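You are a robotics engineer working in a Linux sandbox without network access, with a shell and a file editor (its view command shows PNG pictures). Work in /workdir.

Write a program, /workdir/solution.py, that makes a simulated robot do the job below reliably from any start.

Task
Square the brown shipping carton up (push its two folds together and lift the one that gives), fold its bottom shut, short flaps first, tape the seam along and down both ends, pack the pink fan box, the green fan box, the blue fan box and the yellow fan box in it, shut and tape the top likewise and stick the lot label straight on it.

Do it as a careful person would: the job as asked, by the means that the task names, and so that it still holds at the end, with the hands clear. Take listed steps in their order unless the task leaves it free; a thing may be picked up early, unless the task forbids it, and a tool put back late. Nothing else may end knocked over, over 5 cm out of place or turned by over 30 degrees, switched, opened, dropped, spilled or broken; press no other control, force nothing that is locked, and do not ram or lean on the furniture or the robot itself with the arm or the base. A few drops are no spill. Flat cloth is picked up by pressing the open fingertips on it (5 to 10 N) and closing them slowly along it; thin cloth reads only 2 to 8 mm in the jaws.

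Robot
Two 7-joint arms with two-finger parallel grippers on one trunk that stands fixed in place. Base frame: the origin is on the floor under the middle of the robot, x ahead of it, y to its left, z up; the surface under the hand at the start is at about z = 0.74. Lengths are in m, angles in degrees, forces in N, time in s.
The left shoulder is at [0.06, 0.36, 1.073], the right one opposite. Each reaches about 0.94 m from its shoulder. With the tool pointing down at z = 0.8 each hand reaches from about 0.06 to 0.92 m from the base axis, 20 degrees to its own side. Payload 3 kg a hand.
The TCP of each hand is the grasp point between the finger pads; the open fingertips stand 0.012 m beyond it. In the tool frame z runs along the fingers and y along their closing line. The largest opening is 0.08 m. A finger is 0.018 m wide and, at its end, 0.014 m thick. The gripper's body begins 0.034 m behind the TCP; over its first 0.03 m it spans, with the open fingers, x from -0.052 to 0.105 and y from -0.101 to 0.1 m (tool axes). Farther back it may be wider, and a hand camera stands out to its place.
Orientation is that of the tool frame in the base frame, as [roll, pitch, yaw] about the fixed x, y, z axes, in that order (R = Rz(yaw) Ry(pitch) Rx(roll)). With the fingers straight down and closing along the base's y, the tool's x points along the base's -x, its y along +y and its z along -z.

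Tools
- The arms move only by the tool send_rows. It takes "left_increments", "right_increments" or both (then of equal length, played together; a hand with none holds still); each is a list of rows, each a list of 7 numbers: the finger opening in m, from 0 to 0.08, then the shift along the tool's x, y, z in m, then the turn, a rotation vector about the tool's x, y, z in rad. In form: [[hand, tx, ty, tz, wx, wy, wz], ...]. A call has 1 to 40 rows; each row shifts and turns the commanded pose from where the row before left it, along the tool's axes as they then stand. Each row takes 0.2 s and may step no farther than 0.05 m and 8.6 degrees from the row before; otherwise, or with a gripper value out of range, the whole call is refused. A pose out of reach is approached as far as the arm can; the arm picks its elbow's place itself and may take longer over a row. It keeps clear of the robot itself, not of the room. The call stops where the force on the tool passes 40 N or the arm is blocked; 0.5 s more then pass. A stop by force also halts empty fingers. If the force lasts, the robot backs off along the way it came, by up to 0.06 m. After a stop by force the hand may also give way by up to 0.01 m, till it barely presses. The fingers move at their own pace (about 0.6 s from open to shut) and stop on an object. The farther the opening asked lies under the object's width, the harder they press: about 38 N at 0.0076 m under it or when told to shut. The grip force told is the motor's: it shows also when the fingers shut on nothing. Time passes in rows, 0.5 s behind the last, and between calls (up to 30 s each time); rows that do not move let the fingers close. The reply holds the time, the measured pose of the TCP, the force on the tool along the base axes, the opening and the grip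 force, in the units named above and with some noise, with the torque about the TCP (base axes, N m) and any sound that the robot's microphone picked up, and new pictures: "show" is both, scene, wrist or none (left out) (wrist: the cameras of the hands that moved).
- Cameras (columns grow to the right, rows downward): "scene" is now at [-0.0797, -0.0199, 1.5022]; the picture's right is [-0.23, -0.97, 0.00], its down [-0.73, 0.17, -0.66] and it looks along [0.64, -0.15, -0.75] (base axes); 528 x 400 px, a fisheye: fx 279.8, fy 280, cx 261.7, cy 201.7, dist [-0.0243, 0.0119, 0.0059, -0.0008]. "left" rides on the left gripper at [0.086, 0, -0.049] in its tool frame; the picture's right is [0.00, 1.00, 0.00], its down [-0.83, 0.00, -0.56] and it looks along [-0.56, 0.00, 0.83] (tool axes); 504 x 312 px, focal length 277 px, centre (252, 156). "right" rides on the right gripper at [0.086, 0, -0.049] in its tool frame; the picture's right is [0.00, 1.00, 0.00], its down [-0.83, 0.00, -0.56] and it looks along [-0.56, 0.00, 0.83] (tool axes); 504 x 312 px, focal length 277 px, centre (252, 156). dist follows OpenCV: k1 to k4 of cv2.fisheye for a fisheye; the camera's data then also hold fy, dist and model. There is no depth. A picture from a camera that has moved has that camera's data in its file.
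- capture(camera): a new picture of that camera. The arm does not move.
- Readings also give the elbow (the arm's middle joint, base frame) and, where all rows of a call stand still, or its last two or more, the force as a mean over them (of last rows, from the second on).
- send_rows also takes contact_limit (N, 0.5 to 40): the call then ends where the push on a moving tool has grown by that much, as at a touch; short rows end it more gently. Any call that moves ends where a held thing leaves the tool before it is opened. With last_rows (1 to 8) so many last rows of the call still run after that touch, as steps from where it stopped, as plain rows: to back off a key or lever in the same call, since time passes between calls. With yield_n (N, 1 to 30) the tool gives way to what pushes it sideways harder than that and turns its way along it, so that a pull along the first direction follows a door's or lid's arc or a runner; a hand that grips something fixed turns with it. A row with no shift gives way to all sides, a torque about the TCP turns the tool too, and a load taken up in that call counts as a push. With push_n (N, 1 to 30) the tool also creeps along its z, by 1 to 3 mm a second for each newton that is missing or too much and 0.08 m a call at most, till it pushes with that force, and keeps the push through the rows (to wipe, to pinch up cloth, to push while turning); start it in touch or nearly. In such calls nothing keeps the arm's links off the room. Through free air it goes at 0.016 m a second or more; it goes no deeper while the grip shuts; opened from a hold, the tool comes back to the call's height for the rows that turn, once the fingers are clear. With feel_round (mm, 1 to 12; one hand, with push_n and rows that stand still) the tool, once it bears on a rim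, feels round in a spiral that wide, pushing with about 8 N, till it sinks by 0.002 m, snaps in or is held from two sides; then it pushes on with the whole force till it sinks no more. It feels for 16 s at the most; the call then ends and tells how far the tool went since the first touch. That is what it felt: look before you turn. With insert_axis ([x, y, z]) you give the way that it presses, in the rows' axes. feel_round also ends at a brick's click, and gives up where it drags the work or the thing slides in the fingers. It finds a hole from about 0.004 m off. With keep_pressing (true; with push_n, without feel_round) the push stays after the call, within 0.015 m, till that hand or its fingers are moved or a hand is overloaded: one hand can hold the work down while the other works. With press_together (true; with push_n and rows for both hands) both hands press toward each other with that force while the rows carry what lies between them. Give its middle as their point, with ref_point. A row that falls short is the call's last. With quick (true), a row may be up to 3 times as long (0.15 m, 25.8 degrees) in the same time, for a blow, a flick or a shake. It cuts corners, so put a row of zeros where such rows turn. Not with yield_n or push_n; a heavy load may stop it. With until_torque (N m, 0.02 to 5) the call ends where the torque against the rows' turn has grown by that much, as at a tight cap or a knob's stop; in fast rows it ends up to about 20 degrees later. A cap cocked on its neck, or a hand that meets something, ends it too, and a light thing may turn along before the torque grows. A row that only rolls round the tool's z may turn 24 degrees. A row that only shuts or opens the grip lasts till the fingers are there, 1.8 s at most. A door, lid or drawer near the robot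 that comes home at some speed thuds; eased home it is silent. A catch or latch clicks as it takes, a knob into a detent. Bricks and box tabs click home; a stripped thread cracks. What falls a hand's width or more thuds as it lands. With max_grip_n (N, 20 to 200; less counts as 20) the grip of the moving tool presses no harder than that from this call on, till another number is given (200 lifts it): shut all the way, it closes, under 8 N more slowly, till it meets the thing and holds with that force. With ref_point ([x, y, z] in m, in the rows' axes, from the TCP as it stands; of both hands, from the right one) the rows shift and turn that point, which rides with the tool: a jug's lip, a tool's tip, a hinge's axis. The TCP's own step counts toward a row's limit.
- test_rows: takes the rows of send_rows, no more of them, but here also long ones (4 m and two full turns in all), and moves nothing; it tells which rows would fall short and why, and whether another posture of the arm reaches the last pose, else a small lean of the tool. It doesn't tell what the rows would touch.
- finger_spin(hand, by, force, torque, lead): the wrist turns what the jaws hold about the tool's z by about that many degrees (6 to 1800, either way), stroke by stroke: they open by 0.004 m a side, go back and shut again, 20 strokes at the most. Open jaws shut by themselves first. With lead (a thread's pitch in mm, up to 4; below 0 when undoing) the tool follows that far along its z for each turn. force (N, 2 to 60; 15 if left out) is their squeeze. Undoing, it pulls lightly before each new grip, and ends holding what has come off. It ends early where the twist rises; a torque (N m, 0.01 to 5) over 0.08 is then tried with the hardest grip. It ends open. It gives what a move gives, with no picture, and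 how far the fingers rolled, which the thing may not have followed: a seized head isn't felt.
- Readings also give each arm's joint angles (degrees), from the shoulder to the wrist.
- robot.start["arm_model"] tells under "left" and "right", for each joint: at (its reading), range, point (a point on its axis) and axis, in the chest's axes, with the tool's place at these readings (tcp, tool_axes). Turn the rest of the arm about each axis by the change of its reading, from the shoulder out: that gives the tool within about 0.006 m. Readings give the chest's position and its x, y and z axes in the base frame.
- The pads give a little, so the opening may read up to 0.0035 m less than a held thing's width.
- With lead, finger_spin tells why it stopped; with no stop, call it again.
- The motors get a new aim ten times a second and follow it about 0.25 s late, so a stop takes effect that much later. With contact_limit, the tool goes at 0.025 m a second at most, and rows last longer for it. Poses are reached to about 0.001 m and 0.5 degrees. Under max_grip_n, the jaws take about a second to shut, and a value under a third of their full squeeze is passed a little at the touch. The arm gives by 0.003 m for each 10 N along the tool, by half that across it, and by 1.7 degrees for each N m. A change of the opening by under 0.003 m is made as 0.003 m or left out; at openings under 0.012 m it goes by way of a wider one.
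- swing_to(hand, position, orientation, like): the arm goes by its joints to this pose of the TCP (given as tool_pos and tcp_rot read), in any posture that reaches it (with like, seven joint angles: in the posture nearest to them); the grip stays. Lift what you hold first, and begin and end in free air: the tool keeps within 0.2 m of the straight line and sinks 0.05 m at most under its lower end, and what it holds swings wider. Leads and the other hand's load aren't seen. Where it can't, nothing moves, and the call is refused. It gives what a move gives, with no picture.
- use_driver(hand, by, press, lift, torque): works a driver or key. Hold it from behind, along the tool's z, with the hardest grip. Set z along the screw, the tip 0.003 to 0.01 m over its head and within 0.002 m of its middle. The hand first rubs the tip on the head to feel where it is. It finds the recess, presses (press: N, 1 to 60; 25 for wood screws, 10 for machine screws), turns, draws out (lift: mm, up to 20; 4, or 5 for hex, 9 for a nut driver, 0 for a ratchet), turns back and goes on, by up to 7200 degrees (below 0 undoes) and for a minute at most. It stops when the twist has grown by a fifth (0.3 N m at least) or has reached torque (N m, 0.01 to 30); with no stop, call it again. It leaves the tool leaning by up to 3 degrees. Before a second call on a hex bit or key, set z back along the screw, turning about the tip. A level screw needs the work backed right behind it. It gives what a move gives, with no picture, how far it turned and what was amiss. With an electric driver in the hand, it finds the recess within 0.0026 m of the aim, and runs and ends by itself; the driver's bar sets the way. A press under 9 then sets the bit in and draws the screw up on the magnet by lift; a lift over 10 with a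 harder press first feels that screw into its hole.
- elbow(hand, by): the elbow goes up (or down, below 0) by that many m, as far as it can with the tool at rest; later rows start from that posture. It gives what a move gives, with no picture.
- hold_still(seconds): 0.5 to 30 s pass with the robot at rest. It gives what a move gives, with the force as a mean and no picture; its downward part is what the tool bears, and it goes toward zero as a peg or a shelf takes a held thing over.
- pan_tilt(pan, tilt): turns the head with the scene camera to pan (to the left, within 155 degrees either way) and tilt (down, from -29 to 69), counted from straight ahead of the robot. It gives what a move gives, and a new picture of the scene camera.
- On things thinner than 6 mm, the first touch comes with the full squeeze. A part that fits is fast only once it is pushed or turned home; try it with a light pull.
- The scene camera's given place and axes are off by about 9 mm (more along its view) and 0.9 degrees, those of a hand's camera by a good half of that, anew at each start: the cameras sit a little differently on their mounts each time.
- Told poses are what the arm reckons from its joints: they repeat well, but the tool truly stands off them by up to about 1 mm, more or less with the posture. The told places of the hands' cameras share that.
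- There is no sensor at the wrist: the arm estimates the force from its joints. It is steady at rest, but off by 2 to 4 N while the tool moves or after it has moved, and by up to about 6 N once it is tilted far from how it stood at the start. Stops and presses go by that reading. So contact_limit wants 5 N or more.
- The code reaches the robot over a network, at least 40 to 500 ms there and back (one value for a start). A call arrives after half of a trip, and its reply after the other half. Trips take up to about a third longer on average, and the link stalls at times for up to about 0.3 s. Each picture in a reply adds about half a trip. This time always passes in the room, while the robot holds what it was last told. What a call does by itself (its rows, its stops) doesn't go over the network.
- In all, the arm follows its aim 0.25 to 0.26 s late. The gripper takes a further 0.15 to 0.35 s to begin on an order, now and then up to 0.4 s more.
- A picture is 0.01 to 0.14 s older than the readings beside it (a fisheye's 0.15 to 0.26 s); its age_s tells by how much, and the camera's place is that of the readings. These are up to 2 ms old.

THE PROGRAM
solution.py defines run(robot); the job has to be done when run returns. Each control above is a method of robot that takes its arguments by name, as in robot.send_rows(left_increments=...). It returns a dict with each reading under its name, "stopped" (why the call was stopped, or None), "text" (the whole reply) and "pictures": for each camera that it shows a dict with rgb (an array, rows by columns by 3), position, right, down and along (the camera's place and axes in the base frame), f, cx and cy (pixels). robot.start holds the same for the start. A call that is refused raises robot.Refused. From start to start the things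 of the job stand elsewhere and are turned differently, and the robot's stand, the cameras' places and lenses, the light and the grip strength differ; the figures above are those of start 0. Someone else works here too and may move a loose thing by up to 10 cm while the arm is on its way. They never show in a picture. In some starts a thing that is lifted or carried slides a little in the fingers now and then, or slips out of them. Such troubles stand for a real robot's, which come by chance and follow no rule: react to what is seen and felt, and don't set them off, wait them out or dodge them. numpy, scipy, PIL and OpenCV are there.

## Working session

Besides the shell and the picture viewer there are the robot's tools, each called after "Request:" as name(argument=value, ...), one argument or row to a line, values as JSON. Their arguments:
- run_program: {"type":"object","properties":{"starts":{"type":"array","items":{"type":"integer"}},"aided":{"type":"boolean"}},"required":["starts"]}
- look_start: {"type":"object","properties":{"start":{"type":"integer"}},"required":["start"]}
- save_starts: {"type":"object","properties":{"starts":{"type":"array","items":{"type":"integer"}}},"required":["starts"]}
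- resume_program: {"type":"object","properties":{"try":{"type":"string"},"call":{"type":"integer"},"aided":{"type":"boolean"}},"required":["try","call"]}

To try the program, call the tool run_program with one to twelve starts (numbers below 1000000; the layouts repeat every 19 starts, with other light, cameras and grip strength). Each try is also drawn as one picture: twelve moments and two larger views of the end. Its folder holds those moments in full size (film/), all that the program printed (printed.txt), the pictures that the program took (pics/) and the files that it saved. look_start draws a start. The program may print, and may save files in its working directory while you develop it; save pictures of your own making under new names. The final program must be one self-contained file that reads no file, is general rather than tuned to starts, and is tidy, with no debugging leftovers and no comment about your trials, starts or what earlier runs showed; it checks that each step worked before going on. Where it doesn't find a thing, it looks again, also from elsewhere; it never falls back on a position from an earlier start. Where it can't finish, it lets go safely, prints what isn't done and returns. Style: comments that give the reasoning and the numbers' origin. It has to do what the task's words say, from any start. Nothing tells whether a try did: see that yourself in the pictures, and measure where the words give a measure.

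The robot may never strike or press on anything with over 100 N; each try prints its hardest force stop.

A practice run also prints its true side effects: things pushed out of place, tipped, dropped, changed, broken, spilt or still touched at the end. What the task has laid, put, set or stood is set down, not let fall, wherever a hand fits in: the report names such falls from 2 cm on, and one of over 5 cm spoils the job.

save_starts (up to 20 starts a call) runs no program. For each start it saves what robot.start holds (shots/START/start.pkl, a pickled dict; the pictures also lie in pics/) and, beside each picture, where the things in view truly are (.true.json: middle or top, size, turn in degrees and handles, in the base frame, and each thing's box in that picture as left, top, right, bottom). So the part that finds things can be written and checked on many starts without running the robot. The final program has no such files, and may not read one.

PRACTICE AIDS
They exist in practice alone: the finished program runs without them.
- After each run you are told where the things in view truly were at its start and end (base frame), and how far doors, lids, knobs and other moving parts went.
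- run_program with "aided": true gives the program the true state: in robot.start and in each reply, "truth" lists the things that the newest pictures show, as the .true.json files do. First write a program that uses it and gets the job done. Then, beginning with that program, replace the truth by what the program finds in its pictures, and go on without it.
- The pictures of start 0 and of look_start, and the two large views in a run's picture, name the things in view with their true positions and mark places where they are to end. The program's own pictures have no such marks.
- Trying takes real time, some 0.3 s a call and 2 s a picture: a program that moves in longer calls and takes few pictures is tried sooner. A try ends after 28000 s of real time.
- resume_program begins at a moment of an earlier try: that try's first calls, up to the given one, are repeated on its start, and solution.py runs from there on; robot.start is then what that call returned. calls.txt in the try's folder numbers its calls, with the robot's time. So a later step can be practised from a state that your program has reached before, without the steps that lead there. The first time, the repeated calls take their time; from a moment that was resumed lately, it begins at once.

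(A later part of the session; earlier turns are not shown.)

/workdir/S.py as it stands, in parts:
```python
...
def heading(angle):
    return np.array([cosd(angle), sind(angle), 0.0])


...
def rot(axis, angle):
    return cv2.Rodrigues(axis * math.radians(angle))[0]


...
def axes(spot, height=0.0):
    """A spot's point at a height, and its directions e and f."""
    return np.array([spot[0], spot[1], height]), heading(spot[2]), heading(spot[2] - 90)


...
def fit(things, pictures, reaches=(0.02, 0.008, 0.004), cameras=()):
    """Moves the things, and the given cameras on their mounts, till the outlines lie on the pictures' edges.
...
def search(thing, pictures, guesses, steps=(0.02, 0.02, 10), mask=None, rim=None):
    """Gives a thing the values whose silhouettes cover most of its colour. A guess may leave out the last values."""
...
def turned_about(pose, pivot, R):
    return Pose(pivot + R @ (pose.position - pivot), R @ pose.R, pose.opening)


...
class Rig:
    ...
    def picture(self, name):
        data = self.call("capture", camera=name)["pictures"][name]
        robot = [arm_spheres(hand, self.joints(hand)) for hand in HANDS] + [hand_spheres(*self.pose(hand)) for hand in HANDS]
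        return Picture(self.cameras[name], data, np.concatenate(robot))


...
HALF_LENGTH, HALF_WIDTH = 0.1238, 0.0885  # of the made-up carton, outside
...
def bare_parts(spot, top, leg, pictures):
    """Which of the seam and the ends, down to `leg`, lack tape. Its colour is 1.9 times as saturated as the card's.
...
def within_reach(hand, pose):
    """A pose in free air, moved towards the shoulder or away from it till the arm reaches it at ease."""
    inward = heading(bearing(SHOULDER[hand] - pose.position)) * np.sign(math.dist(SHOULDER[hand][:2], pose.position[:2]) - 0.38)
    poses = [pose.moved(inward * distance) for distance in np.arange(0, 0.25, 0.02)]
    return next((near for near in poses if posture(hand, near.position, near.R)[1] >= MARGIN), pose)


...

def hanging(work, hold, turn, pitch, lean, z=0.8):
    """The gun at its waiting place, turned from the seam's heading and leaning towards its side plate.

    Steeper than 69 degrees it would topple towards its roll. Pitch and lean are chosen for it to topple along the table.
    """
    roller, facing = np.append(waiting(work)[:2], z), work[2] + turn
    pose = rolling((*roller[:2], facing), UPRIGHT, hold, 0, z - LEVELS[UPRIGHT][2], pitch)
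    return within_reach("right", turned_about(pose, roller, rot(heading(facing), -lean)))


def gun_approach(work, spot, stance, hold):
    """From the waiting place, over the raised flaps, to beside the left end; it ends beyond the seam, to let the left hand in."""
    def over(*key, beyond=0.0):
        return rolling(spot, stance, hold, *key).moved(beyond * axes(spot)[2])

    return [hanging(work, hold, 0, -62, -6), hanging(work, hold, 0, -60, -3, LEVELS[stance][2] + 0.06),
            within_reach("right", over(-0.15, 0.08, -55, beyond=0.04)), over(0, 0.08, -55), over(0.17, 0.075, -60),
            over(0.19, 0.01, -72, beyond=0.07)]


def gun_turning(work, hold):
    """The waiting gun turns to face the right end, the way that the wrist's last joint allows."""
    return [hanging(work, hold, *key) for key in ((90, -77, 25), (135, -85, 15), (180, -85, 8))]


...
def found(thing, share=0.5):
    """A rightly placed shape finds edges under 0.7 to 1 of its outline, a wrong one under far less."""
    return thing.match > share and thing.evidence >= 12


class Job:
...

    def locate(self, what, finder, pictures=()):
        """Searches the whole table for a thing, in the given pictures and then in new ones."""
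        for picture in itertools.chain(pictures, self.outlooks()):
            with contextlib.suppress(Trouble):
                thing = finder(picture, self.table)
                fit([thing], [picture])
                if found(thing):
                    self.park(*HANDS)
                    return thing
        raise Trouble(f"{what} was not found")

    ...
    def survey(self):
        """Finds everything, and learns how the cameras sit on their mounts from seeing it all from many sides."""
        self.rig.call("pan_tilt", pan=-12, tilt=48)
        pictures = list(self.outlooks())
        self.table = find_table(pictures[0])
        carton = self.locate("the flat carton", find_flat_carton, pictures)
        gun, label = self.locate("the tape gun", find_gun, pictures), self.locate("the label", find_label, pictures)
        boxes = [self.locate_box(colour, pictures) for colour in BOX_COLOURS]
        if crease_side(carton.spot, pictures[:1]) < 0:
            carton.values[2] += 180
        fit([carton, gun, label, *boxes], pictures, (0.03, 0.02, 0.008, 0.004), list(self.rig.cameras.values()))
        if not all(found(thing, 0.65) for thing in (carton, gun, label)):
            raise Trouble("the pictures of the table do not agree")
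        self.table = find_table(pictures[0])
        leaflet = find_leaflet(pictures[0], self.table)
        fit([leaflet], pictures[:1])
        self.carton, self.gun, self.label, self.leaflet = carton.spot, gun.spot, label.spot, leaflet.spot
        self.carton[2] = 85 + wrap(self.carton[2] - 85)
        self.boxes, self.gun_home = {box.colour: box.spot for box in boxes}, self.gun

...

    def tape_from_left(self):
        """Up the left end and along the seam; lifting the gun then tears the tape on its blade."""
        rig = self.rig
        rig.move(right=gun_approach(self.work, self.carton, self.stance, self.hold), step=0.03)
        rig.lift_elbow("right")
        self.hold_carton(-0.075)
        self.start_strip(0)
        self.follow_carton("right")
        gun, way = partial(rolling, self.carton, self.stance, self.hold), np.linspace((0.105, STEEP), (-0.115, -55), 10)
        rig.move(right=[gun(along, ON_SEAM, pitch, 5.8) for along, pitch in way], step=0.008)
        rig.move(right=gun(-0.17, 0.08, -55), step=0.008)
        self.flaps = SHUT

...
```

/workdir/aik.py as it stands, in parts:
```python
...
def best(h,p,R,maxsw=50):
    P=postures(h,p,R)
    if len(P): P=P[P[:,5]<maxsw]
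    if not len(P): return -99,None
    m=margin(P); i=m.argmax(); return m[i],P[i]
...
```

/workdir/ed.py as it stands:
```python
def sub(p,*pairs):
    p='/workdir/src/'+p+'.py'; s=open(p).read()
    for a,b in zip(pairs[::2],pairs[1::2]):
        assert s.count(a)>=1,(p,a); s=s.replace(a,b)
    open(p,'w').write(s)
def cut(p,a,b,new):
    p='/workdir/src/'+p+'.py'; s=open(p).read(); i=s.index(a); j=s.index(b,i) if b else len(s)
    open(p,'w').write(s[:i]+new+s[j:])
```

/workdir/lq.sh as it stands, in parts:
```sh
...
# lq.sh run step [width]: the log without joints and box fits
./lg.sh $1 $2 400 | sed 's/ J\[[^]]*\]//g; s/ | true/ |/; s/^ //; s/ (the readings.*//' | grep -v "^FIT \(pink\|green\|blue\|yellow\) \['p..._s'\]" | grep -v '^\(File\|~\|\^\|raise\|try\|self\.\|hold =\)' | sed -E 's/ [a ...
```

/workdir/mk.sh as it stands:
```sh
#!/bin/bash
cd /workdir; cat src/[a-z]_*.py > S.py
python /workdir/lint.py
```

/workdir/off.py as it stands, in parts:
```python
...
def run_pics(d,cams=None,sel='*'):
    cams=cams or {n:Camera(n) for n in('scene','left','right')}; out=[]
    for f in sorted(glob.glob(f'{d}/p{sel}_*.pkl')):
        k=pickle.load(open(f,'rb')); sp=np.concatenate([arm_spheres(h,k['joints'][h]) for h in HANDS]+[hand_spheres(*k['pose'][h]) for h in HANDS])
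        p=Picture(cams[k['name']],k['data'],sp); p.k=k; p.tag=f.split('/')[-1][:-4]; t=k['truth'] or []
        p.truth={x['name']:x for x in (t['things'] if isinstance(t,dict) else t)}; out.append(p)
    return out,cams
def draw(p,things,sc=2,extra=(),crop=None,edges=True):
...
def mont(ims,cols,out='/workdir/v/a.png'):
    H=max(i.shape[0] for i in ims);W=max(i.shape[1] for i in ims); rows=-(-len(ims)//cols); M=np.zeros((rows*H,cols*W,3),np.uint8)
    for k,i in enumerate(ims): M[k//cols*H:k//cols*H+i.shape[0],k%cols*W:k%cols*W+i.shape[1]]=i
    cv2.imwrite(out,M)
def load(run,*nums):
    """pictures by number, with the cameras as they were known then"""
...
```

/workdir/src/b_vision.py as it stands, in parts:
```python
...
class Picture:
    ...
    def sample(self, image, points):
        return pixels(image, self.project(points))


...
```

```bash
cd /workdir && for r in 173 161; do grep -B22 -m1 "LETGO.*not stick" runs/141_start$r/log.txt | sed 's/(the readings.*//; s/send_ //; s/tape_from_//; s/| true.*TRUEH/TRUEH/; s/bbf.*//' | grep -v "hold_carton" | cut -c1-170; grep TRUEHOLD runs/141_start$r/log.txt | sed 's/| true.*TRUEH/TRUEH/' | cut -c1-100; done
```

```text
FIT card ['p155_s'] [ 0.5833 -0.1866 88.4343 -1.4139 89.6994 89.7522 90.     89.9279] m1.00 n295 | true [0.669, -0.186, 0.792] -92.0 90 
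  1392.2 swing tape>fly:1715 L [ 0.406 -0.171  1.1  ] F[ 2  2 -2] o0.080 J[  47    2   10  122    0   28 -180]   
  1396.2 tape>fly:1717 L [ 0.406 -0.169  0.921] F[1 3 3] o0.080 J[  49   20    6  128  -11    4 -172]   
  1401.3 tape>right:2384 R [ 0.728 -0.479  1.078] F[ 0  0 -4] o0.022 J[ -12   27    5   80   -8   79 -186]   
  1414.2 tape>right:2386 R [ 0.58  -0.356  1.126] F[ 1 -1 -5] o0.022 J[  -7   -8   10  120   -9   66 -172]   
  1415.0 elbow right>lift_elbow:626 R [ 0.58  -0.356  1.126] F[ 1  0 -5] o0.022 J[  -7   -8   10  120   -9   66 -172]    SHORT right hand out of reach, approached as far 
FIT card ['p156_l', 'p157_r'] [ 0.5821 -0.1865 88.4295] m0.90 n61 | true [0.669, -0.186, 0.792] -92.0 90 
  1417.9 right>start_strip:2357 R [ 0.577 -0.355  1.077] F[ 0  1 -3] o0.022 J[  -6   -7    9  126   -7   58 -172]   
  1426.6 right>start_strip:2358 R [ 0.58  -0.258  1.094] F[ 0 -4 -4] o0.029 J[  -1   -6   12  122    0   61 -167]   
  1434.8 right>start_strip:2358 R [ 0.58  -0.232  1.146] F[ 0  1 -5] o0.022 J[   2   -2   18  110  -19   78 -153]   
  1436.0 right>start_strip:2361 R [ 0.58  -0.223  1.141] F[ 2  1 -5] o0.022 J[   3   -1   18  110  -19   77 -152]   
  1436.9 right>start_strip:2361 R [ 0.58  -0.224  1.14 ] F[1 2 2] o0.022 J[   3   -1   18  110  -20   77 -152]   
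  1437.7 right>start_strip:2361 R [ 0.58  -0.224  1.14 ] F[1 2 7] o0.022 J[   3   -1   19  110  -20   77 -152]   
  1438.5 right>start_strip:2361 R [ 0.58  -0.224  1.139] F[ 0  2 12] o0.022 J[   3   -1   19  110  -20   77 -151]   
  1439.3 right>start_strip:2361 R [ 0.58  -0.229  1.13 ] F[ 0 -2 -2] o0.022 J[   3   -1   18  111  -21   77 -151]   
  1440.1 right>start_strip:2361 R [ 0.58  -0.229  1.128] F[ 0 -2 -1] o0.022 J[   3   -1   18  112  -21   76 -151]   
  1440.9 right>start_strip:2361 R [ 0.58  -0.231  1.124] F[ 1 -2 -2] o0.023 J[   3   -1   18  112  -22   76 -151]   
  1441.7 right>start_strip:2361 R [ 0.58  -0.231  1.12 ] F[ 0 -2 -3] o0.023 J[   3   -1   18  112  -22   75 -151]   
  1442.5 right>start_strip:2361 R [ 0.58  -0.232  1.117] F[-1 -2 -4] o0.023 J[   2   -1   18  113  -22   75 -151]   
LETGO <run_path>.Trouble: the tape does not stick ['tape:2412', 'right:2388', 'start_strip:2365']
FIT gun ['p048_l'] [81.3392 -0.1273 -0.0014] m0.84 n144 TRUEHOLD 80.7 -0.1286 0.0006
FIT gun ['p053_l'] [86.9584 -0.1389  0.0016] m0.79 n122 TRUEHOLD 86.8 -0.1382 0.0015
FIT gun ['p057_l'] [95.0609 -0.1491  0.0009] m0.81 n116 TRUEHOLD 94.5 -0.1476 0.0024
FIT gun ['p067_l'] [82.0526 -0.1294  0.0004] m0.85 n151 TRUEHOLD 82.3 -0.1294 0.0008
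FIT gun ['p071_l'] [88.4925 -0.1384  0.0021] m0.72 n165 TRUEHOLD 88.3 -0.1385 0.0018
FIT gun ['p149_l'] [81.5408 -0.1282 -0.001 ] m0.88 n135 TRUEHOLD 81.0 -0.1279 0.0007
FIT gun ['p154_l'] [87.3185 -0.1371  0.0008] m0.79 n128 TRUEHOLD 87.1 -0.1379 0.0015
FIT card ['p044_s'] [ 0.5497 -0.1978 86.4304  2.0347 90.     90.0147 90.0126 89.9168] m0.99 n344 | true [0.464, -0.189, 0.876] -95.0 90 
  426.6 swing tape>fly:1715 L [ 0.373 -0.165  1.1  ] F[ 0  1 -1] o0.080 J[  39   -2   20  126    1   27 -181]   
  428.9 tape>fly:1717 L [ 0.373 -0.165  1.005] F[ 0  0 -1] o0.080 J[  39    7   20  131   -7   14 -175]   
  433.7 tape>right:2384 R [ 0.727 -0.501  1.079] F[-2 -2 -3] o0.022 J[ -23   26   16   82  -13   75 -180]   
  446.2 tape>right:2386 R [ 0.533 -0.362  1.209] F[ 0 -3 -5] o0.022 J[ -19  -20   19  120   -4   74 -175]   
  447.1 elbow right>lift_elbow:626 R [ 0.532 -0.362  1.21 ] F[ 0 -3 -6] o0.022 J[ -19  -20   19  120   -4   74 -175]    SHORT right hand out of reach, approached as far a
FIT card ['p045_l', 'p046_r'] [ 0.5504 -0.203  84.5233] m0.76 n58 | true [0.465, -0.189, 0.876] -95.0 90 
  449.5 right>start_strip:2357 R [ 0.533 -0.371  1.16 ] F[-1 -1 -5] o0.022 J[ -18  -20   17  127   -2   66 -176]   
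  458.1 right>start_strip:2358 R [ 0.54  -0.274  1.178] F[ 0 -8 -6] o0.025 J[ -15  -17   26  121   -3   71 -164]   
  465.2 right>start_strip:2358 R [ 0.542 -0.248  1.228] F[ 0 -4 -4] o0.022 J[ -14  -13   32  109  -15   84 -158]   
  466.4 right>start_strip:2361 R [ 0.543 -0.24   1.223] F[-1 -3 -5] o0.022 J[ -14  -12   32  109  -15   84 -156]   
  467.1 right>start_strip:2361 R [ 0.543 -0.241  1.221] F[-1 -3 -5] o0.022 J[ -14  -12   32  109  -15   84 -156]   
  467.9 right>start_strip:2361 R [ 0.542 -0.242  1.218] F[ 1 -2 -4] o0.022 J[ -14  -12   32  110  -15   83 -156]   
  468.7 right>start_strip:2361 R [ 0.543 -0.243  1.216] F[-1 -3  1] o0.022 J[ -14  -12   32  110  -15   83 -156]   
  469.5 right>start_strip:2361 R [ 0.543 -0.243  1.216] F[-1 -2  4] o0.022 J[ -14  -12   32  110  -15   82 -156]   
  470.2 right>start_strip:2361 R [ 0.542 -0.244  1.215] F[ 0 -1  8] o0.022 J[ -14  -13   32  111  -15   82 -156]   
  471.0 right>start_strip:2361 R [ 0.542 -0.246  1.21 ] F[ 0 -4  0] o0.022 J[ -14  -13   32  112  -16   82 -156]   
  471.8 right>start_strip:2361 R [ 0.542 -0.248  1.205] F[ 0 -5  1] o0.022 J[ -14  -12   32  112  -16   82 -156]   
  472.5 right>start_strip:2361 R [ 0.541 -0.25   1.201] F[ 0 -6 -2] o0.022 J[ -14  -13   32  113  -16   81 -156]   
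LETGO <run_path>.Trouble: the tape does not stick ['tape:2412', 'right:2388', 'start_strip:2365']
FIT gun ['p038_l'] [83.7336 -0.131   0.0017] m0.71 n160 TRUEHOLD 84.5 -0.1304 0.0023
FIT gun ['p043_l'] [84.1268 -0.1366  0.0015] m0.71 n160 TRUEHOLD 84.3 -0.1359 0.0034
FIT gun ['p091_l'] [73.1641 -0.1308  0.0001] m0.75 n190 TRUEHOLD 73.8 -0.1300 0.0020
FIT gun ['p105_l'] [83.184  -0.1319  0.0012] m0.74 n154 TRUEHOLD 83.8 -0.1302 0.0023
FIT gun ['p109_l'] [84.1738 -0.1351  0.0018] m0.75 n170 TRUEHOLD 84.9 -0.1339 0.0024
FIT gun ['p176_l'] [83.2099 -0.1311  0.0008] m0.73 n155 TRUEHOLD 84.2 -0.1301 0.0018
FIT gun ['p181_l'] [84.2227 -0.1362  0.0016] m0.71 n155 TRUEHOLD 85.1 -0.1348 0.0025
FIT gun ['p185_l'] [85.8247 -0.1407  0.0011] m0.71 n167 TRUEHOLD 86.7 -0.1399 0.0016
```

```bash
cd /workdir && grep -H "LETGO.*not stick" runs/1[2-4][0-9]_*/log.txt | sed 's/LETGO.*stick//' | cut -c6-120; cat > k133.py <<'E'
import re,sys,glob
for f in sorted(glob.glob(f'runs/{sys.argv[1]}_*/log.txt')):
    out=[]; hold=''; cur=None
    for l in open(f):
        if l.startswith('STEP 14'): out.append('||')
        if 'TRUEHOLD' in l or (l.startswith('FIT gun') and re.search(r"\] \[ ?\d\d\.\d",l)): v=re.search(r"\] \[([^]]*)\]",l)[1].split(); hold='%.0f/%.0f'%(float(v[0]),-1000*float(v[1]))
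        if 'take_gun' in l and re.search(r'G(\d\d)',l): G=re.search(r'G(\d+)',l)[1]
        m=re.search(r'tape_from_(\w)\w+>start_strip:(\d+)',l)
        if m:
            if cur is None: cur=len(out); out.append(m[1].upper()+hold+':')
            out[cur]+='r' if 'rip' in l.split('J[')[1] else '.'
        else: cur=None
        if l.startswith('LETGO') and 'tape' in l: out.append('X' if 'Dropped' in l else '!')
    print(f[5:-8],'G'+G,*out)
E
python k133.py 140; python k133.py 141
```

```text
141_start160/log.txt: ['tape:2412', 'tape_from_right:2388', 'start_strip:2365']
141_start160/log.txt: ['tape:2412', 'tape_from_right:2388', 'start_strip:2365']
141_start161/log.txt: ['tape:2412', 'tape_from_right:2388', 'start_strip:2365']
141_start173/log.txt: ['tape:2412', 'tape_from_right:2388', 'start_strip:2365']
140_start153 G33 X ! ! !
140_start154 G20 L86/130:.rr.r X R85/130:.rr..r R84/129:.rr..r || L85/130:.rr..r R89/138:.rr.r
140_start155 G20
140_start158 G44 L84/131:.rr X ! ! !
140_start160 G20 L85/130:.rr.r R85/129:.rr..r X || L83/130:.rr.r R85/130:.rr.r
140_start161 G29 L83/130:. X ! ! !
140_start163 G23 L86/130:.rr..r R87/137:.rr..r || L85/129:.rr..r R87/137:.rr.r
140_start164 G37 L84/127:.rr....r R84/130:.rr...r || L84/129:.rr..r R85/132:.rr...r
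140_start165 G38 L82/133:.rr...r R83/135:.rr....r || L82/129:.rr....r R82/130:.rr....r
140_start166 G36 L84/130:.rr...r R85/133:.rr....r || L83/129:.rr....r R84/130:.rr...r
140_start168 G30 L84/127:.rr...r R85/132:.rr...r || L84/128:.rr...r R86/132:.rr...r
140_start170 G28 L88/128:.rr....r R88/133:.. X R87/128:.rr...r || L88/127:.rr....r X R88/128:.rr...r X ! !
141_start153 G33 L81/129:.rr...r R81/133:.rr....r || L83/131:.rr...r R84/134:.rr...r
141_start155 G43 L86/127:.rr....r R86/130:.rr....r || L80/128:.rr...r R81/130:.rr..r X
141_start158 G44 L84/130:.rr....r R84/133:.rr....r || L85/131:.rr....r R86/133:.rr....r
141_start160 G20 L85/129:.rr.r R85/129:....r X R83/128:.rr..r R85/129:.....r R84/130:..r.r R85/129:..r.r X X R86/130:.....r R85/130:.....r R91/130:.rr..r || L85/127:.rr..r ! X R85/128:............ ! R84/128:............ !
141_start161 G29 L84/131:.rr...r R84/137:............ ! R83/132:.rr...r || L83/131:.rr...r R84/136:.rr....r
141_start165 G39 L82/131:.rr..r R83/133:.rr....r || L83/132:.rr...r R83/134:.rr....r
141_start170 G28 L89/128:.rr....r R90/132:.rr...r || L88/129:.rr....r R89/132:.rr..r
141_start171 G27 X ! ! !
141_start173 G21 L81/127:.rrr R87/139:....r R82/129:.rr.r || L82/128:.rr..r R87/137:............ !
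141_start175 G31 L84/131:.rr....r R84/135:.rr....r || L84/131:.rr...r R85/135:.rr...r
141_start176 G40 L83/131:.rr....r X R81/132:.rr...r || L82/130:.rr.....r R83/132:.rr....r
141_start178 G34 L84/132:.rr....r R84/135:.rr...r L81/131:.r.....r L81/130:.rr...r L82/130:.rr..r L82/130:.rr....r || L79/131:.r......r R81/133:.r......r L80/130:.rr....r
```

```bash
cd /workdir && grep "p000_s', 'p001\|p007_s', 'p008" runs/141_start178/log.txt | sed 's/bbf.*//' | grep "card\|gun\|white" | cut -c1-150;  grep "start_strip:235[78]\|TRUEHOLD\|FIT card \['p..._l', 'p..._r'\]" runs/141_start178/log.txt | sed 's/send_ //; s/tape_from_//; s/| true.*TRUEH/TRUEH/; s/bbf.*//; s/>start_strip//' | cut -c1-140 | head -34
```

```text
FIT card ['p000_s', 'p001_l', 'p002_l'] [ 0.496  -0.3332  7.2429] m0.35 n556 | true [0.562, -0.307, 0.742] -83.0 0 
FIT gun ['p000_s', 'p001_l', 'p002_l'] [ 0.6036 -0.6762  6.96  ] m0.93 n314 | true [0.603, -0.674, 0.769] 7.0 0 
FIT white ['p000_s', 'p001_l', 'p002_l'] [ 0.7748 -0.0852 26.1457] m0.63 n150 | true [0.745, -0.101, 0.815] -64.0 0 
FIT card ['p007_s', 'p008_l', 'p009_l'] [ 0.5714 -0.3915 96.7583] m0.95 n1595 | true [0.562, -0.307, 0.742] -83.0 0 
FIT gun ['p007_s', 'p008_l', 'p009_l'] [ 0.604  -0.6759  7.0482] m0.94 n317 | true [0.603, -0.674, 0.769] 7.0 0 
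FIT white ['p007_s', 'p008_l', 'p009_l'] [ 0.744  -0.1006 26.1145] m1.00 n281 | true [0.745, -0.101, 0.815] -64.0 0 
FIT gun ['p055_l'] [84.0968 -0.1322  0.0022] m0.59 n111 TRUEHOLD 84.4 -0.1299 0.0021
FIT card ['p057_l', 'p058_r'] [ 0.5427 -0.1956 73.7433] m0.56 n44 | true [0.458, -0.173, 0.876] -105.0 90 
  576.6 left:2357 R [ 0.591 -0.032  1.154] F[ 0 -1 -4] o0.022 J[-13  15  47  93  -2  75  50]   
  585.5 left:2358 R [ 0.565 -0.125  1.175] F[ 0  5 -5] o0.024 J[-22  -4  42 108  16  74  31] rip, rip  
  592.6 left:2358 R [ 0.557 -0.148  1.223] F[ 0 -1 -4] o0.022 J[-23 -10  36 108  27  77  23] rip  
FIT gun ['p060_l'] [84.4636 -0.1353  0.002 ] m0.64 n109 TRUEHOLD 85.0 -0.1335 0.0017
FIT card ['p062_l', 'p063_r'] [ 0.5392 -0.2037 74.5046] m0.74 n53 | true [0.459, -0.174, 0.876] -105.0 90 
  667.7 right:2357 R [ 0.491 -0.365  1.157] F[ 0  0 -5] o0.022 J[ -11  -26   12  133   -3   69 -164]   
  676.5 right:2358 R [ 0.515 -0.271  1.176] F[-2 -6 -4] o0.024 J[  -8  -18   21  122   -7   76 -151] rip, rip  
  683.6 right:2358 R [ 0.523 -0.247  1.226] F[ 0 -1 -4] o0.022 J[  -7  -12   25  109  -14   89 -147] rip  
FIT gun ['p064_l'] [84.5837 -0.1381  0.0025] m0.62 n114 TRUEHOLD 84.7 -0.1364 0.0036
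FIT gun ['p074_l'] [81.1792 -0.1306  0.0029] m0.59 n125 TRUEHOLD 81.2 -0.1289 0.0038
FIT card ['p076_l', 'p077_r'] [ 0.5428 -0.2005 73.7295] m0.79 n63 | true [0.46, -0.174, 0.876] -105.0 90 
  828.6 left:2357 R [ 0.59  -0.037  1.156] F[-2 -2 -3] o0.022 J[-10  15  44  92   1  78  48]   
  837.5 left:2358 R [ 0.563 -0.131  1.177] F[ 0  6 -6] o0.025 J[-20  -3  38 106  17  76  29] rip, rip, rip  
  844.5 left:2358 R [ 0.557 -0.154  1.225] F[-1 -2 -6] o0.022 J[-21  -8  33 106  26  80  22]   
FIT gun ['p079_l'] [81.5832 -0.1343  0.0044] m0.64 n127 TRUEHOLD 82.2 -0.1325 0.0040
FIT gun ['p089_l'] [80.5673 -0.1297  0.0015] m0.64 n126 TRUEHOLD 81.0 -0.1277 0.0020
FIT card ['p091_l', 'p092_r'] [ 0.5418 -0.2004 73.7307] m0.79 n61 | true [0.459, -0.174, 0.876] -105.0 90 
  991.9 left:2357 R [ 0.588 -0.038  1.153] F[-1  1 -1] o0.022 J[-11  15  44  92   1  78  48]   
  1000.8 left:2358 R [ 0.562 -0.13   1.175] F[ 1  4 -6] o0.025 J[-20  -3  39 106  17  77  29] rip, rip  
  1007.8 left:2358 R [ 0.555 -0.155  1.222] F[-1 -1 -5] o0.022 J[-22  -8  34 106  27  80  22] rip  
FIT gun ['p094_l'] [81.1947 -0.1335  0.0027] m0.60 n125 TRUEHOLD 81.8 -0.1320 0.0025
FIT gun ['p104_l'] [82.0902 -0.1295  0.0029] m0.60 n121 TRUEHOLD 82.1 -0.1284 0.0036
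FIT card ['p106_l', 'p107_r'] [ 0.5414 -0.2011 73.8597] m0.77 n68 | true [0.459, -0.174, 0.876] -105.0 90 
  1154.4 left:2357 R [ 0.591 -0.037  1.148] F[-1 -1 -4] o0.022 J[-12  16  46  93  -1  76  48]   
  1163.2 left:2358 R [ 0.564 -0.131  1.17 ] F[ 2  6 -6] o0.025 J[-21  -3  40 108  17  74  29] rip, rip  
  1170.1 left:2358 R [ 0.558 -0.154  1.217] F[ 2  0 -5] o0.022 J[-22  -9  35 108  27  78  22] rip  
FIT gun ['p109_l'] [82.7939 -0.1333  0.0022] m0.58 n109 TRUEHOLD 82.5 -0.1321 0.0033
FIT gun ['p119_l'] [81.7852 -0.13    0.0025] m0.61 n119 TRUEHOLD 82.1 -0.1286 0.0031
FIT card ['p121_l', 'p122_r'] [ 0.5422 -0.1966 73.8457] m0.61 n42 | true [0.458, -0.174, 0.876] -105.0 90 
  1316.5 left:2357 R [ 0.59  -0.034  1.153] F[ 1 -1 -3] o0.022 J[-9 15 43 92  0 77 48]   
  1325.4 left:2358 R [ 0.565 -0.127  1.175] F[ 1  5 -6] o0.024 J[-18  -3  38 106  16  76  30] rip, rip  
  1332.5 left:2358 R [ 0.557 -0.15   1.223] F[ 0  0 -3] o0.022 J[-20  -8  33 106  26  79  23] rip  
```

```bash
cd /workdir && sed -n '/^def fit(/,/^def search/p' src/b_vision.py; sed -n '/^def find_flat_carton/,/^def crease/p' src/d_things.py; sed -n '/^def bare_parts/,/^def [a-z]/p' src/d_things.py;  grep "FIT card" runs/141_start178/log.txt | head -4 | cut -c1-120; sed -n 1,30p off.py
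```

```text
def fit(things, pictures, reaches=(0.02, 0.008, 0.004), cameras=()):
    """Moves the things, and the given cameras on their mounts, till the outlines lie on the pictures' edges.

    Afterwards a thing's `match` is the share of its outline in view that lies on an edge.
    """
    parts = [thing.values for thing in things] + [camera.error for camera in cameras]
    spread = np.concatenate([owner.spread for owner in (*things, *cameras)])
    expected = np.concatenate([thing.values for thing in things] + [np.zeros(6) for _ in cameras])

    def misses(thing, views):
        corners, result = thing.quads().reshape(-1, 3), [np.zeros(0)]
        for picture, (_, edges) in zip(pictures, views):
            if edges:
                first, second, share, normal, edge = edges
                uv = picture.project(corners[first] * (1 - share) + corners[second] * share)
                result.append(((uv - edge) * normal).sum(1))
        return np.concatenate(result)

    def residuals(scaled, scale):
        values = expected + scaled * spread
        for part, new in zip(parts, np.split(values, np.cumsum([len(part) for part in parts])[:-1])):
            part[:] = new
        miss = np.concatenate([misses(thing, views) for thing, views in zip(things, outlines)])
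        return np.concatenate([np.sign(miss) * np.sqrt(np.log1p((miss / scale) ** 2)) * scale, scaled])

    for reach in reaches:
        outlines = [[outline(thing, picture, reach) for picture in pictures] for thing in things]
        scale = max(0.7, 150 * reach)  # pixels beyond which an edge is taken for a stray one
        start = (np.concatenate(parts) - expected) / spread
        residuals(least_squares(residuals, start, args=(scale,), max_nfev=12, ftol=1e-4).x, scale)
    for thing, views in zip(things, outlines):
        # An edge counts within 1.7 pixels, or within 0.0015 m from close up.
        sharpness = max(picture.data["f"] / np.linalg.norm(thing.quads().mean((0, 1)) - picture.data["position"]) for picture in pictures)
        thing.evidence = int((abs(misses(thing, views)) < max(1.7, 0.0015 * sharpness)).sum())
        thing.match = thing.evidence / max(1, sum(seen for seen, _ in views))


def climb(score, guesses, steps, turn=0):
    """From the best of some guesses to better values, one at a time and by ever smaller steps.

    The first two values step along axes turned by an angle: a long thing has to slide along itself.
    """
    best = max(guesses, key=score)
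    moves = np.array([step * move for step, move in zip(steps, np.eye(len(best))) if step])
    moves[:, :2] = moves[:, :2] @ rot(Z, turn)[:2, :2].T
    for size in (1, 0.5, 0.25):
        for _ in range(12):
            better = max([best, *(best + moves * size), *(best - moves * size)], key=score)
            if better is best:
                break
            best = better
    return best


def hulls(mask):
    """The patches of a mask, each filled out to its convex hull."""
    image = np.uint8(mask)
    for contour in cv2.findContours(image, cv2.RETR_EXTERNAL, cv2.CHAIN_APPROX_SIMPLE)[0]:
        cv2.fillConvexPoly(image, cv2.convexHull(contour), 1)
    return image


def search(thing, pictures, guesses, steps=(0.02, 0.02, 10), mask=None, rim=None):
def find_flat_carton(picture, table):
    return find(lying("card", FLAT_CARTON), picture, table, 0.11, 0.75, range(0, 180, 15), depth=0.45)


def crease_side(spot, pictures):
def bare_parts(spot, top, leg, pictures):
    """Which of the seam and the ends, down to `leg`, lack tape. Its colour is 1.9 times as saturated as the card's.

    A highlight can bleach it in one picture, so each place counts with the picture that shows it best.
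    """
    middle, e, f = axes(spot, top)
    places = [("seam", middle + e * along, Z) for along in np.linspace(-0.11, 0.11, 12)]
    places += [(f"{hand} end", middle + side * e * HALF_LENGTH - Z * depth, side * e)
               for hand, side in SIDE.items() for depth in np.arange(0.013, leg, 0.019)]

    def taped(point, normal, picture):
        points = point + f * np.array([[-0.008], [0.008], [-0.055], [0.055]])
        if unit(picture.data["position"] - point) @ normal < 0.2 or picture.sample(picture.clear, points).min() < 1:
            return False
        saturation = picture.sample(abs(picture.chroma) / (picture.bright + 1), points)
        return saturation[:2].min() > 1.3 * saturation[2:].mean()

    return {part for part, *where in places if not any(taped(*where, picture) for picture in pictures)}
FIT card ['p000_s'] [ 0.6163 -0.3949 95.2725] m0.38 n191 | true [0.562, -0.307, 0.742] -83.0 0 bbf=0.0 btf=0.0 bw=178.0 
FIT card ['p001_l'] [  0.5126  -0.3366 188.0131] m0.39 n44 | true [0.562, -0.307, 0.742] -83.0 0 bbf=0.0 btf=0.0 bw=178.
FIT card ['p002_l'] [ 0.5032 -0.3158  7.6827] m0.71 n87 | true [0.562, -0.307, 0.742] -83.0 0 bbf=0.0 btf=0.0 bw=178.0 f
FIT card ['p000_s', 'p001_l', 'p002_l'] [ 0.496  -0.3332  7.2429] m0.35 n556 | true [0.562, -0.307, 0.742] -83.0 0 bbf=0
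from S import *
import pickle,glob,json
np.set_printoptions(precision=4, suppress=True, linewidth=200)
def start_pics(s):
    st=pickle.load(open(f'/workdir/shots/{s}/start.pkl','rb'))
    sp=np.concatenate([arm_spheres(h,st[h+'_joint angles']) for h in HANDS]+[hand_spheres(np.array(st[h+'_tool_pos']),down(0),0.08) for h in HANDS])
    return {n:Picture(Camera(n),d,sp) for n,d in st['pictures'].items()}
def run_pics(d,cams=None,sel='*'):
    cams=cams or {n:Camera(n) for n in('scene','left','right')}; out=[]
    for f in sorted(glob.glob(f'{d}/p{sel}_*.pkl')):
        k=pickle.load(open(f,'rb')); sp=np.concatenate([arm_spheres(h,k['joints'][h]) for h in HANDS]+[hand_spheres(*k['pose'][h]) for h in HANDS])
        p=Picture(cams[k['name']],k['data'],sp); p.k=k; p.tag=f.split('/')[-1][:-4]; t=k['truth'] or []
        p.truth={x['name']:x for x in (t['things'] if isinstance(t,dict) else t)}; out.append(p)
    return out,cams
def draw(p,things,sc=2,extra=(),crop=None,edges=True):
    im=cv2.resize(p.data['rgb'][:,:,::-1],None,fx=sc,fy=sc,interpolation=cv2.INTER_CUBIC)
    cl=cv2.resize(p.clear,None,fx=sc,fy=sc,interpolation=cv2.INTER_NEAREST); im[cl==0]=im[cl==0]*0.6
    T=lambda uv:np.int32(((uv+0.5)*sc-0.5)*8)
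    for t in things:
        for q in t.quads():
            r=(q[:,None]+(np.roll(q,-1,0)-q)[:,None]*np.arange(4)[:,None]/4).reshape(-1,3); cv2.polylines(im,[T(p.project(r))],True,(255,255,0),1,cv2.LINE_AA,3)
        if edges and t.colour!='dark':
            n,E=outline(t,p,0.006)
            if E:
                for uv in E[4]: cv2.circle(im,tuple(int(v) for v in T(uv)),8,(0,0,255),-1,cv2.LINE_AA,3)
    for P in extra: cv2.polylines(im,[T(p.project(P))],False,(0,255,0),1,cv2.LINE_AA,3)
    if crop: im=im[int(crop[1]*sc):int(crop[3]*sc),int(crop[0]*sc):int(crop[2]*sc)]
    cv2.putText(im,getattr(p,'tag',''),(3,14),0,0.5,(0,255,255),1)
    return im
def mont(ims,cols,out='/workdir/v/a.png'):
```

```bash
cd /workdir && sed -n 30,50p off.py; grep "FIT card" runs/141_start178/log.txt | sed 's/bbf.*//' | cut -c1-190 | sed -n 14,24p; cat > k134.py <<'E'
from off import *
ps=load('141_start178',67,68,69)
print(ps[0].k['cams'])
spot=np.array([0.5425,-0.1975,74.6]); m,e,f=axes(spot,0.929)
ex=[np.array([m+e*HALF_LENGTH-Z*0.06,m+e*HALF_LENGTH,m-e*HALF_LENGTH,m-e*HALF_LENGTH-Z*0.06])+f*s for s in(-.008,.008)]
print(bare_parts(spot,0.929,0.06,ps))
mont([draw(p,[],2,ex) for p in ps[1:]],2)
E
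python k134.py
```

```text
def mont(ims,cols,out='/workdir/v/a.png'):
    H=max(i.shape[0] for i in ims);W=max(i.shape[1] for i in ims); rows=-(-len(ims)//cols); M=np.zeros((rows*H,cols*W,3),np.uint8)
    for k,i in enumerate(ims): M[k//cols*H:k//cols*H+i.shape[0],k%cols*W:k%cols*W+i.shape[1]]=i
    cv2.imwrite(out,M)
def load(run,*nums):
    """pictures by number, with the cameras as they were known then"""
    out=[]
    for n in nums:
        f=glob.glob(f'/workdir/runs/{run}/p{n:03d}_*.pkl')[0]; k=pickle.load(open(f,'rb'))
        c=Camera(k['name']); c.cast,c.error=k['cams'][k['name']]
        sp=np.concatenate([arm_spheres(h,k['joints'][h]) for h in HANDS]+[hand_spheres(*k['pose'][h]) for h in HANDS])
        p=Picture(c,k['data'],sp); p.k=k; p.tag=f.split('/')[-1][:-4]; t=k['truth'] or []
        p.truth={x['name']:x for x in (t['things'] if isinstance(t,dict) else t)}; out.append(p)
    return out
FIT card ['p041_s', 'p042_l', 'p043_r'] [ 0.5418 -0.1996 74.6404 -1.1093  2.1253 -2.0283  2.1887  2.1316] m0.76 n531 | true [0.455, -0.177, 0.876] -105.0 90 
FIT card ['p044_s'] [ 0.5424 -0.1991 74.963  -1.1393  1.1815 -2.3705  0.9615  2.4703] m0.93 n193 | true [0.455, -0.177, 0.876] -105.0 90 
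FIT card ['p045_s', 'p046_l', 'p047_r'] [ 0.5425 -0.1995 74.5752 -0.5254 90.2953 -1.6102 90.      1.8873] m0.73 n484 | true [0.456, -0.176, 0.876] -105.0 90 
FIT card ['p048_s', 'p049_l', 'p050_r'] [ 0.5433 -0.1987 74.5764  1.2195 87.9339 48.0858 87.0392 48.6174] m0.81 n562 | true [0.46, -0.174, 0.876] -105.0 90 
FIT card ['p056_s'] [ 0.5446 -0.2    74.542   1.369  87.9337 48.3781 87.0388 47.4961] m0.92 n193 | true [0.46, -0.174, 0.876] -105.0 90 
FIT card ['p057_l', 'p058_r'] [ 0.5427 -0.1956 73.7433] m0.56 n44 | true [0.458, -0.173, 0.876] -105.0 90 
FIT card ['p059_r'] [ 0.5421 -0.1996 74.9263] m0.78 n42 | true [0.458, -0.173, 0.876] -105.0 90 
FIT card ['p061_s'] [ 0.5421 -0.1989 74.7847  1.9993 90.     89.9034 89.9157 89.9205] m0.99 n266 | true [0.458, -0.173, 0.876] -105.0 90 
FIT card ['p062_l', 'p063_r'] [ 0.5392 -0.2037 74.5046] m0.74 n53 | true [0.459, -0.174, 0.876] -105.0 90 
FIT card ['p067_s', 'p068_l', 'p069_r'] [ 0.5417 -0.1981 74.7538  1.6186 85.2711 91.4982 90.     92.8551] m0.83 n626 | true [0.458, -0.173, 0.876] -105.0 90 
FIT card ['p075_s'] [ 0.542  -0.199  74.8939  2.1021 85.2494 89.8756 89.9589 89.9219] m1.00 n277 | true [0.458, -0.173, 0.876] -105.0 90 
{'scene': (array([1.0484, 1.0148, 0.9402], dtype=float32), array([ 0.0039,  0.001 ,  0.0111, -0.0349,  0.0031, -0.0006])), 'left': (array([1.0394, 1.0206, 0.9394], dtype=float32), array([-0.004 ,  0.009 ,  0.005 , -0.0088, -0.0071,  0.0009])), 'right': (array([1.0139, 1.0398, 0.9459], dtype=float32), array([ 0.0015, -0.0001,  0.0017, -0.002 ,  0.0153, -0.0018]))}
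{'left end'}
```

View /workdir/v/a.png

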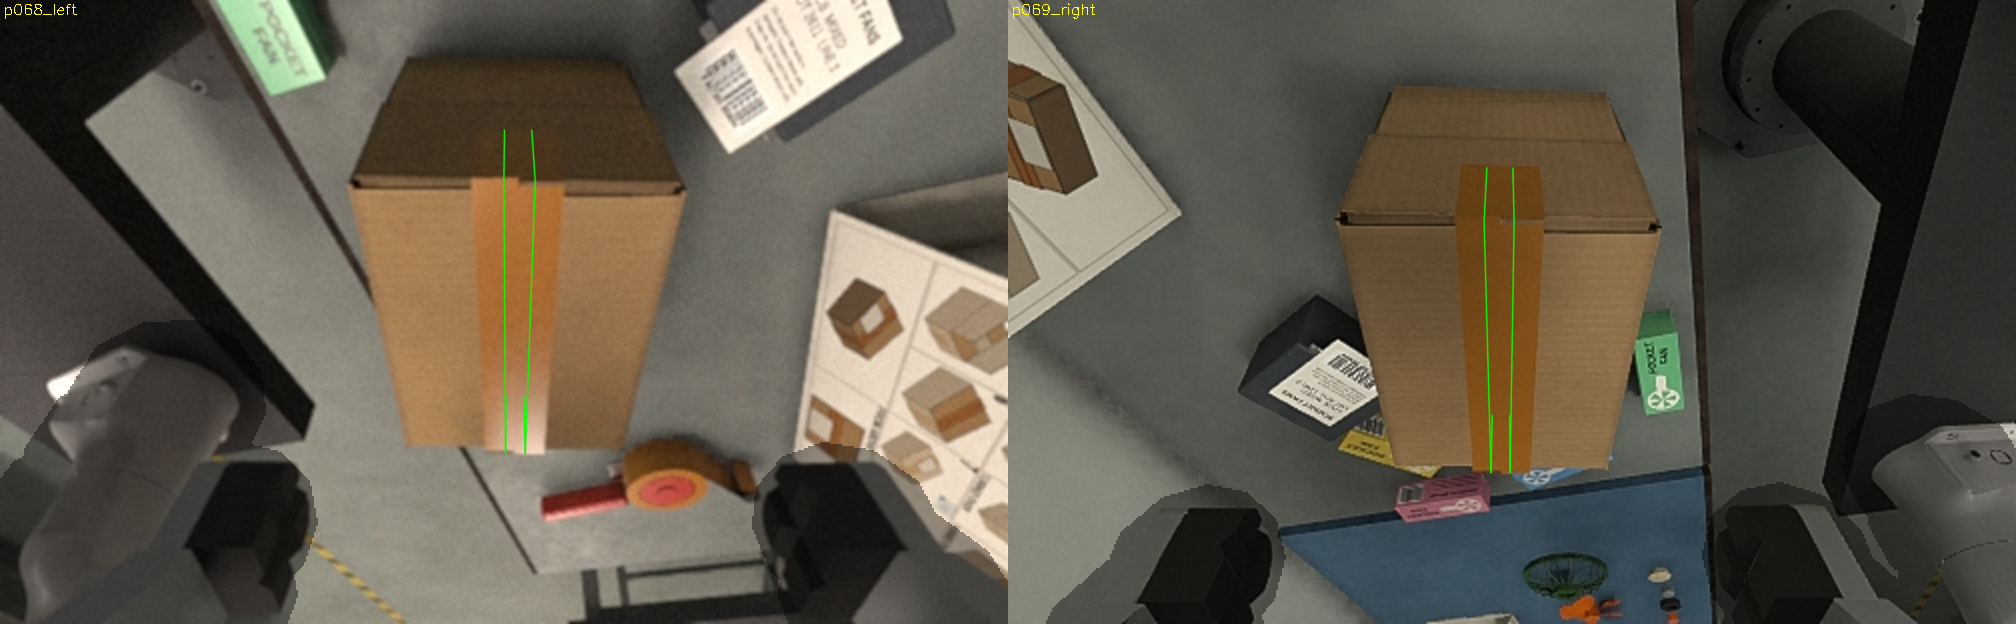

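```bash
cd /workdir && sed -n '/^class Camera/,/^class Thing/p' src/b_vision.py | head -75; cat >> k134.py <<'E'
for p,side in ((ps[1],1),(ps[2],-1)):
  for d in (0.013,0.032,0.045,0.051,0.058,0.066,0.08):
    pts=m+side*e*HALF_LENGTH-Z*d+f*np.array([[-.06],[-.045],[-0.015],[-0.008],[0],[0.008],[.015],[.045],[0.06]])
    print(d,p.sample(abs(p.chroma)/(p.bright+1),pts).round(2),p.sample(p.bright,pts).round()[[0,4]])
E
python k134.py | tail -14
```

```text
class Camera:
    """What is learned about a camera: its colour cast and how it really sits on its mount."""

    def __init__(self, name):
        self.cast = None
        self.error = np.zeros(6)  # shift (m) and rotation vector (rad), in the camera's own axes
        self.spread = np.repeat([0.009, 0.016] if name == "scene" else [0.005, 0.009], 3)


class Picture:
    def __init__(self, camera, data, spheres=()):
        self.camera, self.data = camera, data
        self.told_axes = Rotation.from_matrix(np.column_stack([data["right"], data["down"], data["along"]]))
        rgb = cv2.GaussianBlur(data["rgb"].astype(np.float32), (0, 0), 0.7)
        bright, chroma = brightness_and_chroma(rgb)
        grey = (abs(chroma) < 0.2 * bright) & (bright > 40) & (bright < 230)
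        if camera.cast is None:
            camera.cast = np.median(rgb[grey] / bright[grey][:, None], 0)
        self.bright, self.chroma = brightness_and_chroma(rgb / camera.cast)
        self.clear = np.ones(bright.shape, np.uint8)
        self.hide(spheres)
        # Light and dark are judged against the table within the arms' reach.
        ahead = grid((0, 0, 0), np.arange(0.5, 0.76, 0.01), np.arange(-0.6, 0.26, 0.01), TABLE)
        levels = self.sample(bright, ahead)[self.sample(grey * self.clear, ahead) > 0.99]
        self.grey_level = float(np.median(levels if len(levels) > 100 else bright))

    def pose(self):
        error = self.camera.error
        return (self.data["position"] + self.told_axes.apply(error[:3]),
                (self.told_axes * Rotation.from_rotvec(error[3:])).as_matrix())

    def project(self, points):
        position, R = self.pose()
        x, y, z = np.moveaxis((points - position) @ R, -1, 0)
        d = self.data
        if d.get("model") == "fisheye":
            radius = np.maximum(np.hypot(x, y), 1e-9)
            angle = np.arctan2(radius, z)
            scale = angle * np.polyval([*d["dist"][::-1], 1], angle ** 2) / radius
        else:
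            scale = 1 / np.maximum(z, 0.005)
        return np.stack([d["cx"] + d["f"] * x * scale, d["cy"] + d.get("fy", d["f"]) * y * scale], -1)

    def hide(self, spheres):
        """Marks what the robot's spheres cover, with a seam of a quarter of their radius."""
        position, R = self.pose()
        circle = np.array([heading(a) for a in range(0, 360, 30)])
        for *centre, radius in spheres:
            sight = centre - position
            if np.linalg.norm(sight) > 2 * radius and unit(sight) @ R[:, 2] > 0.3:
                rim = centre + (1.25 * radius + 0.003) * circle @ frame(unit(sight), Z + 0.3 * X).T
                cv2.fillConvexPoly(self.clear, np.int32(self.project(rim)), 0)

    def mask(self, colour):
        if colour in COLOURS:
            hue, tolerance, saturation = COLOURS[colour]
            turned = self.chroma * np.exp(-1j * math.radians(hue))
            return (abs(np.angle(turned, deg=True)) < tolerance) & (turned.real > saturation * self.bright + 2)
        low, high = {"dark": (0, 0.55), "table": (0.6, 1.4), "white": (1.5, 99)}[colour]
        level = self.bright / self.grey_level
        return (level > low) & (level < high) & (abs(self.chroma) < 0.2 * self.bright + 12 * (colour == "dark"))

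    def signal(self, colour):
        """How much of a colour a pixel holds. It is linear in the pixel, so a blurred edge lies at half height."""
        if colour == "white":
            return self.bright
        hue, tolerance, _ = COLOURS[colour]
        turned = self.chroma * np.exp(-1j * math.radians(hue))
        off_hue = np.maximum(abs(turned.imag) - sind(tolerance) * turned.real, 0)
        return np.maximum(turned.real - 4 * off_hue, 0)

    def silhouette(self, quads):
        rims = quads[:, :, None] + (np.roll(quads, -1, 1) - quads)[:, :, None] * np.arange(3)[:, None] / 3
        image = np.zeros(self.clear.shape, np.uint8)
        for rim in np.int32(np.round(self.project(rims.reshape(len(quads), -1, 3)) * 8)):
0.013 [0.52 0.48 0.68 0.69 0.67 0.7  0.72 0.52 0.47] [47. 51.]
0.032 [0.48 0.51 0.64 0.7  0.7  0.7  0.71 0.52 0.51] [49. 50.]
0.045 [0.5  0.53 0.64 0.62 0.65 0.66 0.66 0.55 0.5 ] [47. 52.]
0.051 [0.54 0.54 0.67 0.67 0.65 0.67 0.67 0.5  0.51] [46. 52.]
0.058 [0.53 0.51 0.62 0.64 0.63 0.64 0.61 0.46 0.49] [46. 52.]
0.066 [0.48 0.49 0.47 0.51 0.52 0.5  0.52 0.51 0.48] [48. 49.]
0.08 [0.52 0.5  0.5  0.47 0.52 0.46 0.52 0.51 0.5 ] [48. 49.]
0.013 [0.49 0.48 1.09 1.09 1.1  1.08 1.1  0.5  0.51] [83. 60.]
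0.032 [0.51 0.51 1.08 1.09 1.09 1.08 1.08 0.52 0.51] [78. 61.]
0.045 [0.5  0.51 1.09 1.04 1.11 1.07 1.05 0.52 0.51] [79. 60.]
0.051 [0.5  0.5  1.06 1.04 1.06 1.06 1.05 0.52 0.51] [79. 63.]
0.058 [0.5  0.5  1.01 1.03 1.03 1.08 1.04 0.51 0.53] [78. 62.]
0.066 [0.51 0.51 0.54 0.57 0.57 0.6  0.62 0.52 0.52] [78. 73.]
0.08 [0.51 0.5  0.5  0.51 0.49 0.51 0.5  0.53 0.51] [77. 75.]
```

```bash
cd /workdir && cp S.py S_old.py && cat > p12.py <<'E'
from ed import *
sub('d_things','''    A highlight can bleach it in one picture, so each place counts with the picture that shows it best.
''','''    A highlight bleaches it, but then it is brighter. Each place counts with the picture that shows it best.
''',
'''        points = point + f * np.array([[-0.008], [0.008], [-0.055], [0.055]])
''','''        points = point + f * np.add.outer((-0.009, 0.009, -0.05, 0.05), (-0.005, 0, 0.005))[..., None]
''',
'''        saturation = picture.sample(abs(picture.chroma) / (picture.bright + 1), points)
        return saturation[:2].min() > 1.3 * saturation[2:].mean()
''','''        chroma, bright = (picture.sample(image, points).mean(1) for image in (abs(picture.chroma), picture.bright + 1))
        return any(level[:2].min() > 1.13 * level[2:].max() for level in (chroma / bright, bright))
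''')
sub('g_job','''    def locate(self, what, finder, pictures=()):''','''    def locate(self, what, finder, pictures=(), share=0.5):''',
'''                fit([thing], [picture])
                if found(thing):''','''                fit([thing], [picture])
                if found(thing, share):''',
'''find_flat_carton, pictures)
''','''find_flat_carton, pictures, 0.15)  # so large a shape fits badly till then
''')
sub('e_poses','''def hanging(work, hold, turn, pitch, lean, z=0.8):''','''def hanging(work, hold, turn, pitch, lean_share, z=0.8):''',
'''Pitch and lean are chosen for it to topple along the table.
''','''Pitch and lean are chosen for it to topple along the table.
    The lean stays a share of that in `showing`, or the gun would droop in the jaws after it was measured.
''',
'''    return within_reach("right", turned_about(pose, roller, rot(heading(facing), -lean)))''',
'''    return within_reach("right", turned_about(pose, roller, rot(heading(facing), lean_share * (hold[0] - 104))))''',
'hanging(work, hold, 0, -62, -6), hanging(work, hold, 0, -60, -3,','hanging(work, hold, 0, -62, -0.3), hanging(work, hold, 0, -60, -0.15,',
'((90, -77, 25), (135, -85, 15), (180, -85, 8))','((90, -73, 0.55), (135, -80, 0.55), (180, -85, 0.3))')
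E
python p12.py; ./mk.sh; cat > k135.py <<'E'
from off import *
import S_old,re,collections
C=collections.Counter()
for f in sorted(glob.glob('runs/1[34][0-9]_*/log.txt')):
    st=0
    for l in open(f):
        if l.startswith('STEP'): st=int(l.split()[1])
        m=re.match(r"FIT card \['p(\d+)_s', 'p(\d+)_l', 'p(\d+)_r'\] \[([^]]*)\] m(\S+)",l)
        if m and st in(4,5,13,14) and float(m[5])>0.5:
            ps=load(f[5:-8],*map(int,m.groups()[:3])); v=np.array(m[4].split(),float); top=0.929 if st<6 else 0.845
            a,b=(sorted(M(v[:3],top,0.06,ps)) for M in(S_old.bare_parts,bare_parts)); C[tuple(b)]+=1
            if a!=b: print(f[5:-8],st,m[1],a,b)
print(C)
E
python k135.py; cat > k136.py <<'E'
from off import *
import sys
for r in ('141_start178','140_start154'):
    ps,cams=run_pics('runs/'+r,sel='00[0-6]')
    j=Job.__new__(Job); j.park=lambda *a:None; j.outlooks=lambda:iter(ps)
    class R: cameras=cams; call=staticmethod(lambda *a,**k:None)
    j.rig=R; j.survey(); print(j.carton,j.gun,j.label,{n:c.error for n,c in cams.items()})
E
python k136.py
```

```text
141_start178 5 067 ['left end'] []
141_start178 5 082 ['left end'] []
141_start178 5 097 ['left end'] []
141_start178 5 112 ['left end'] []
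141_start178 5 127 ['left end'] []
141_start178 14 203 ['left end'] []
Counter({('left end', 'right end', 'seam'): 103, (): 87, ('right end',): 45, ('right end', 'seam'): 3})Traceback (most recent call last):
  File "/workdir/k136.py", line 7, in <module>
    j.rig=R; j.survey(); print(j.carton,j.gun,j.label,{n:c.error for n,c in cams.items()})
             ~~~~~~~~^^
  File "/workdir/S.py", line 1810, in survey
    raise Trouble("the pictures of the table do not agree")
S.Trouble: the pictures of the table do not agree
```

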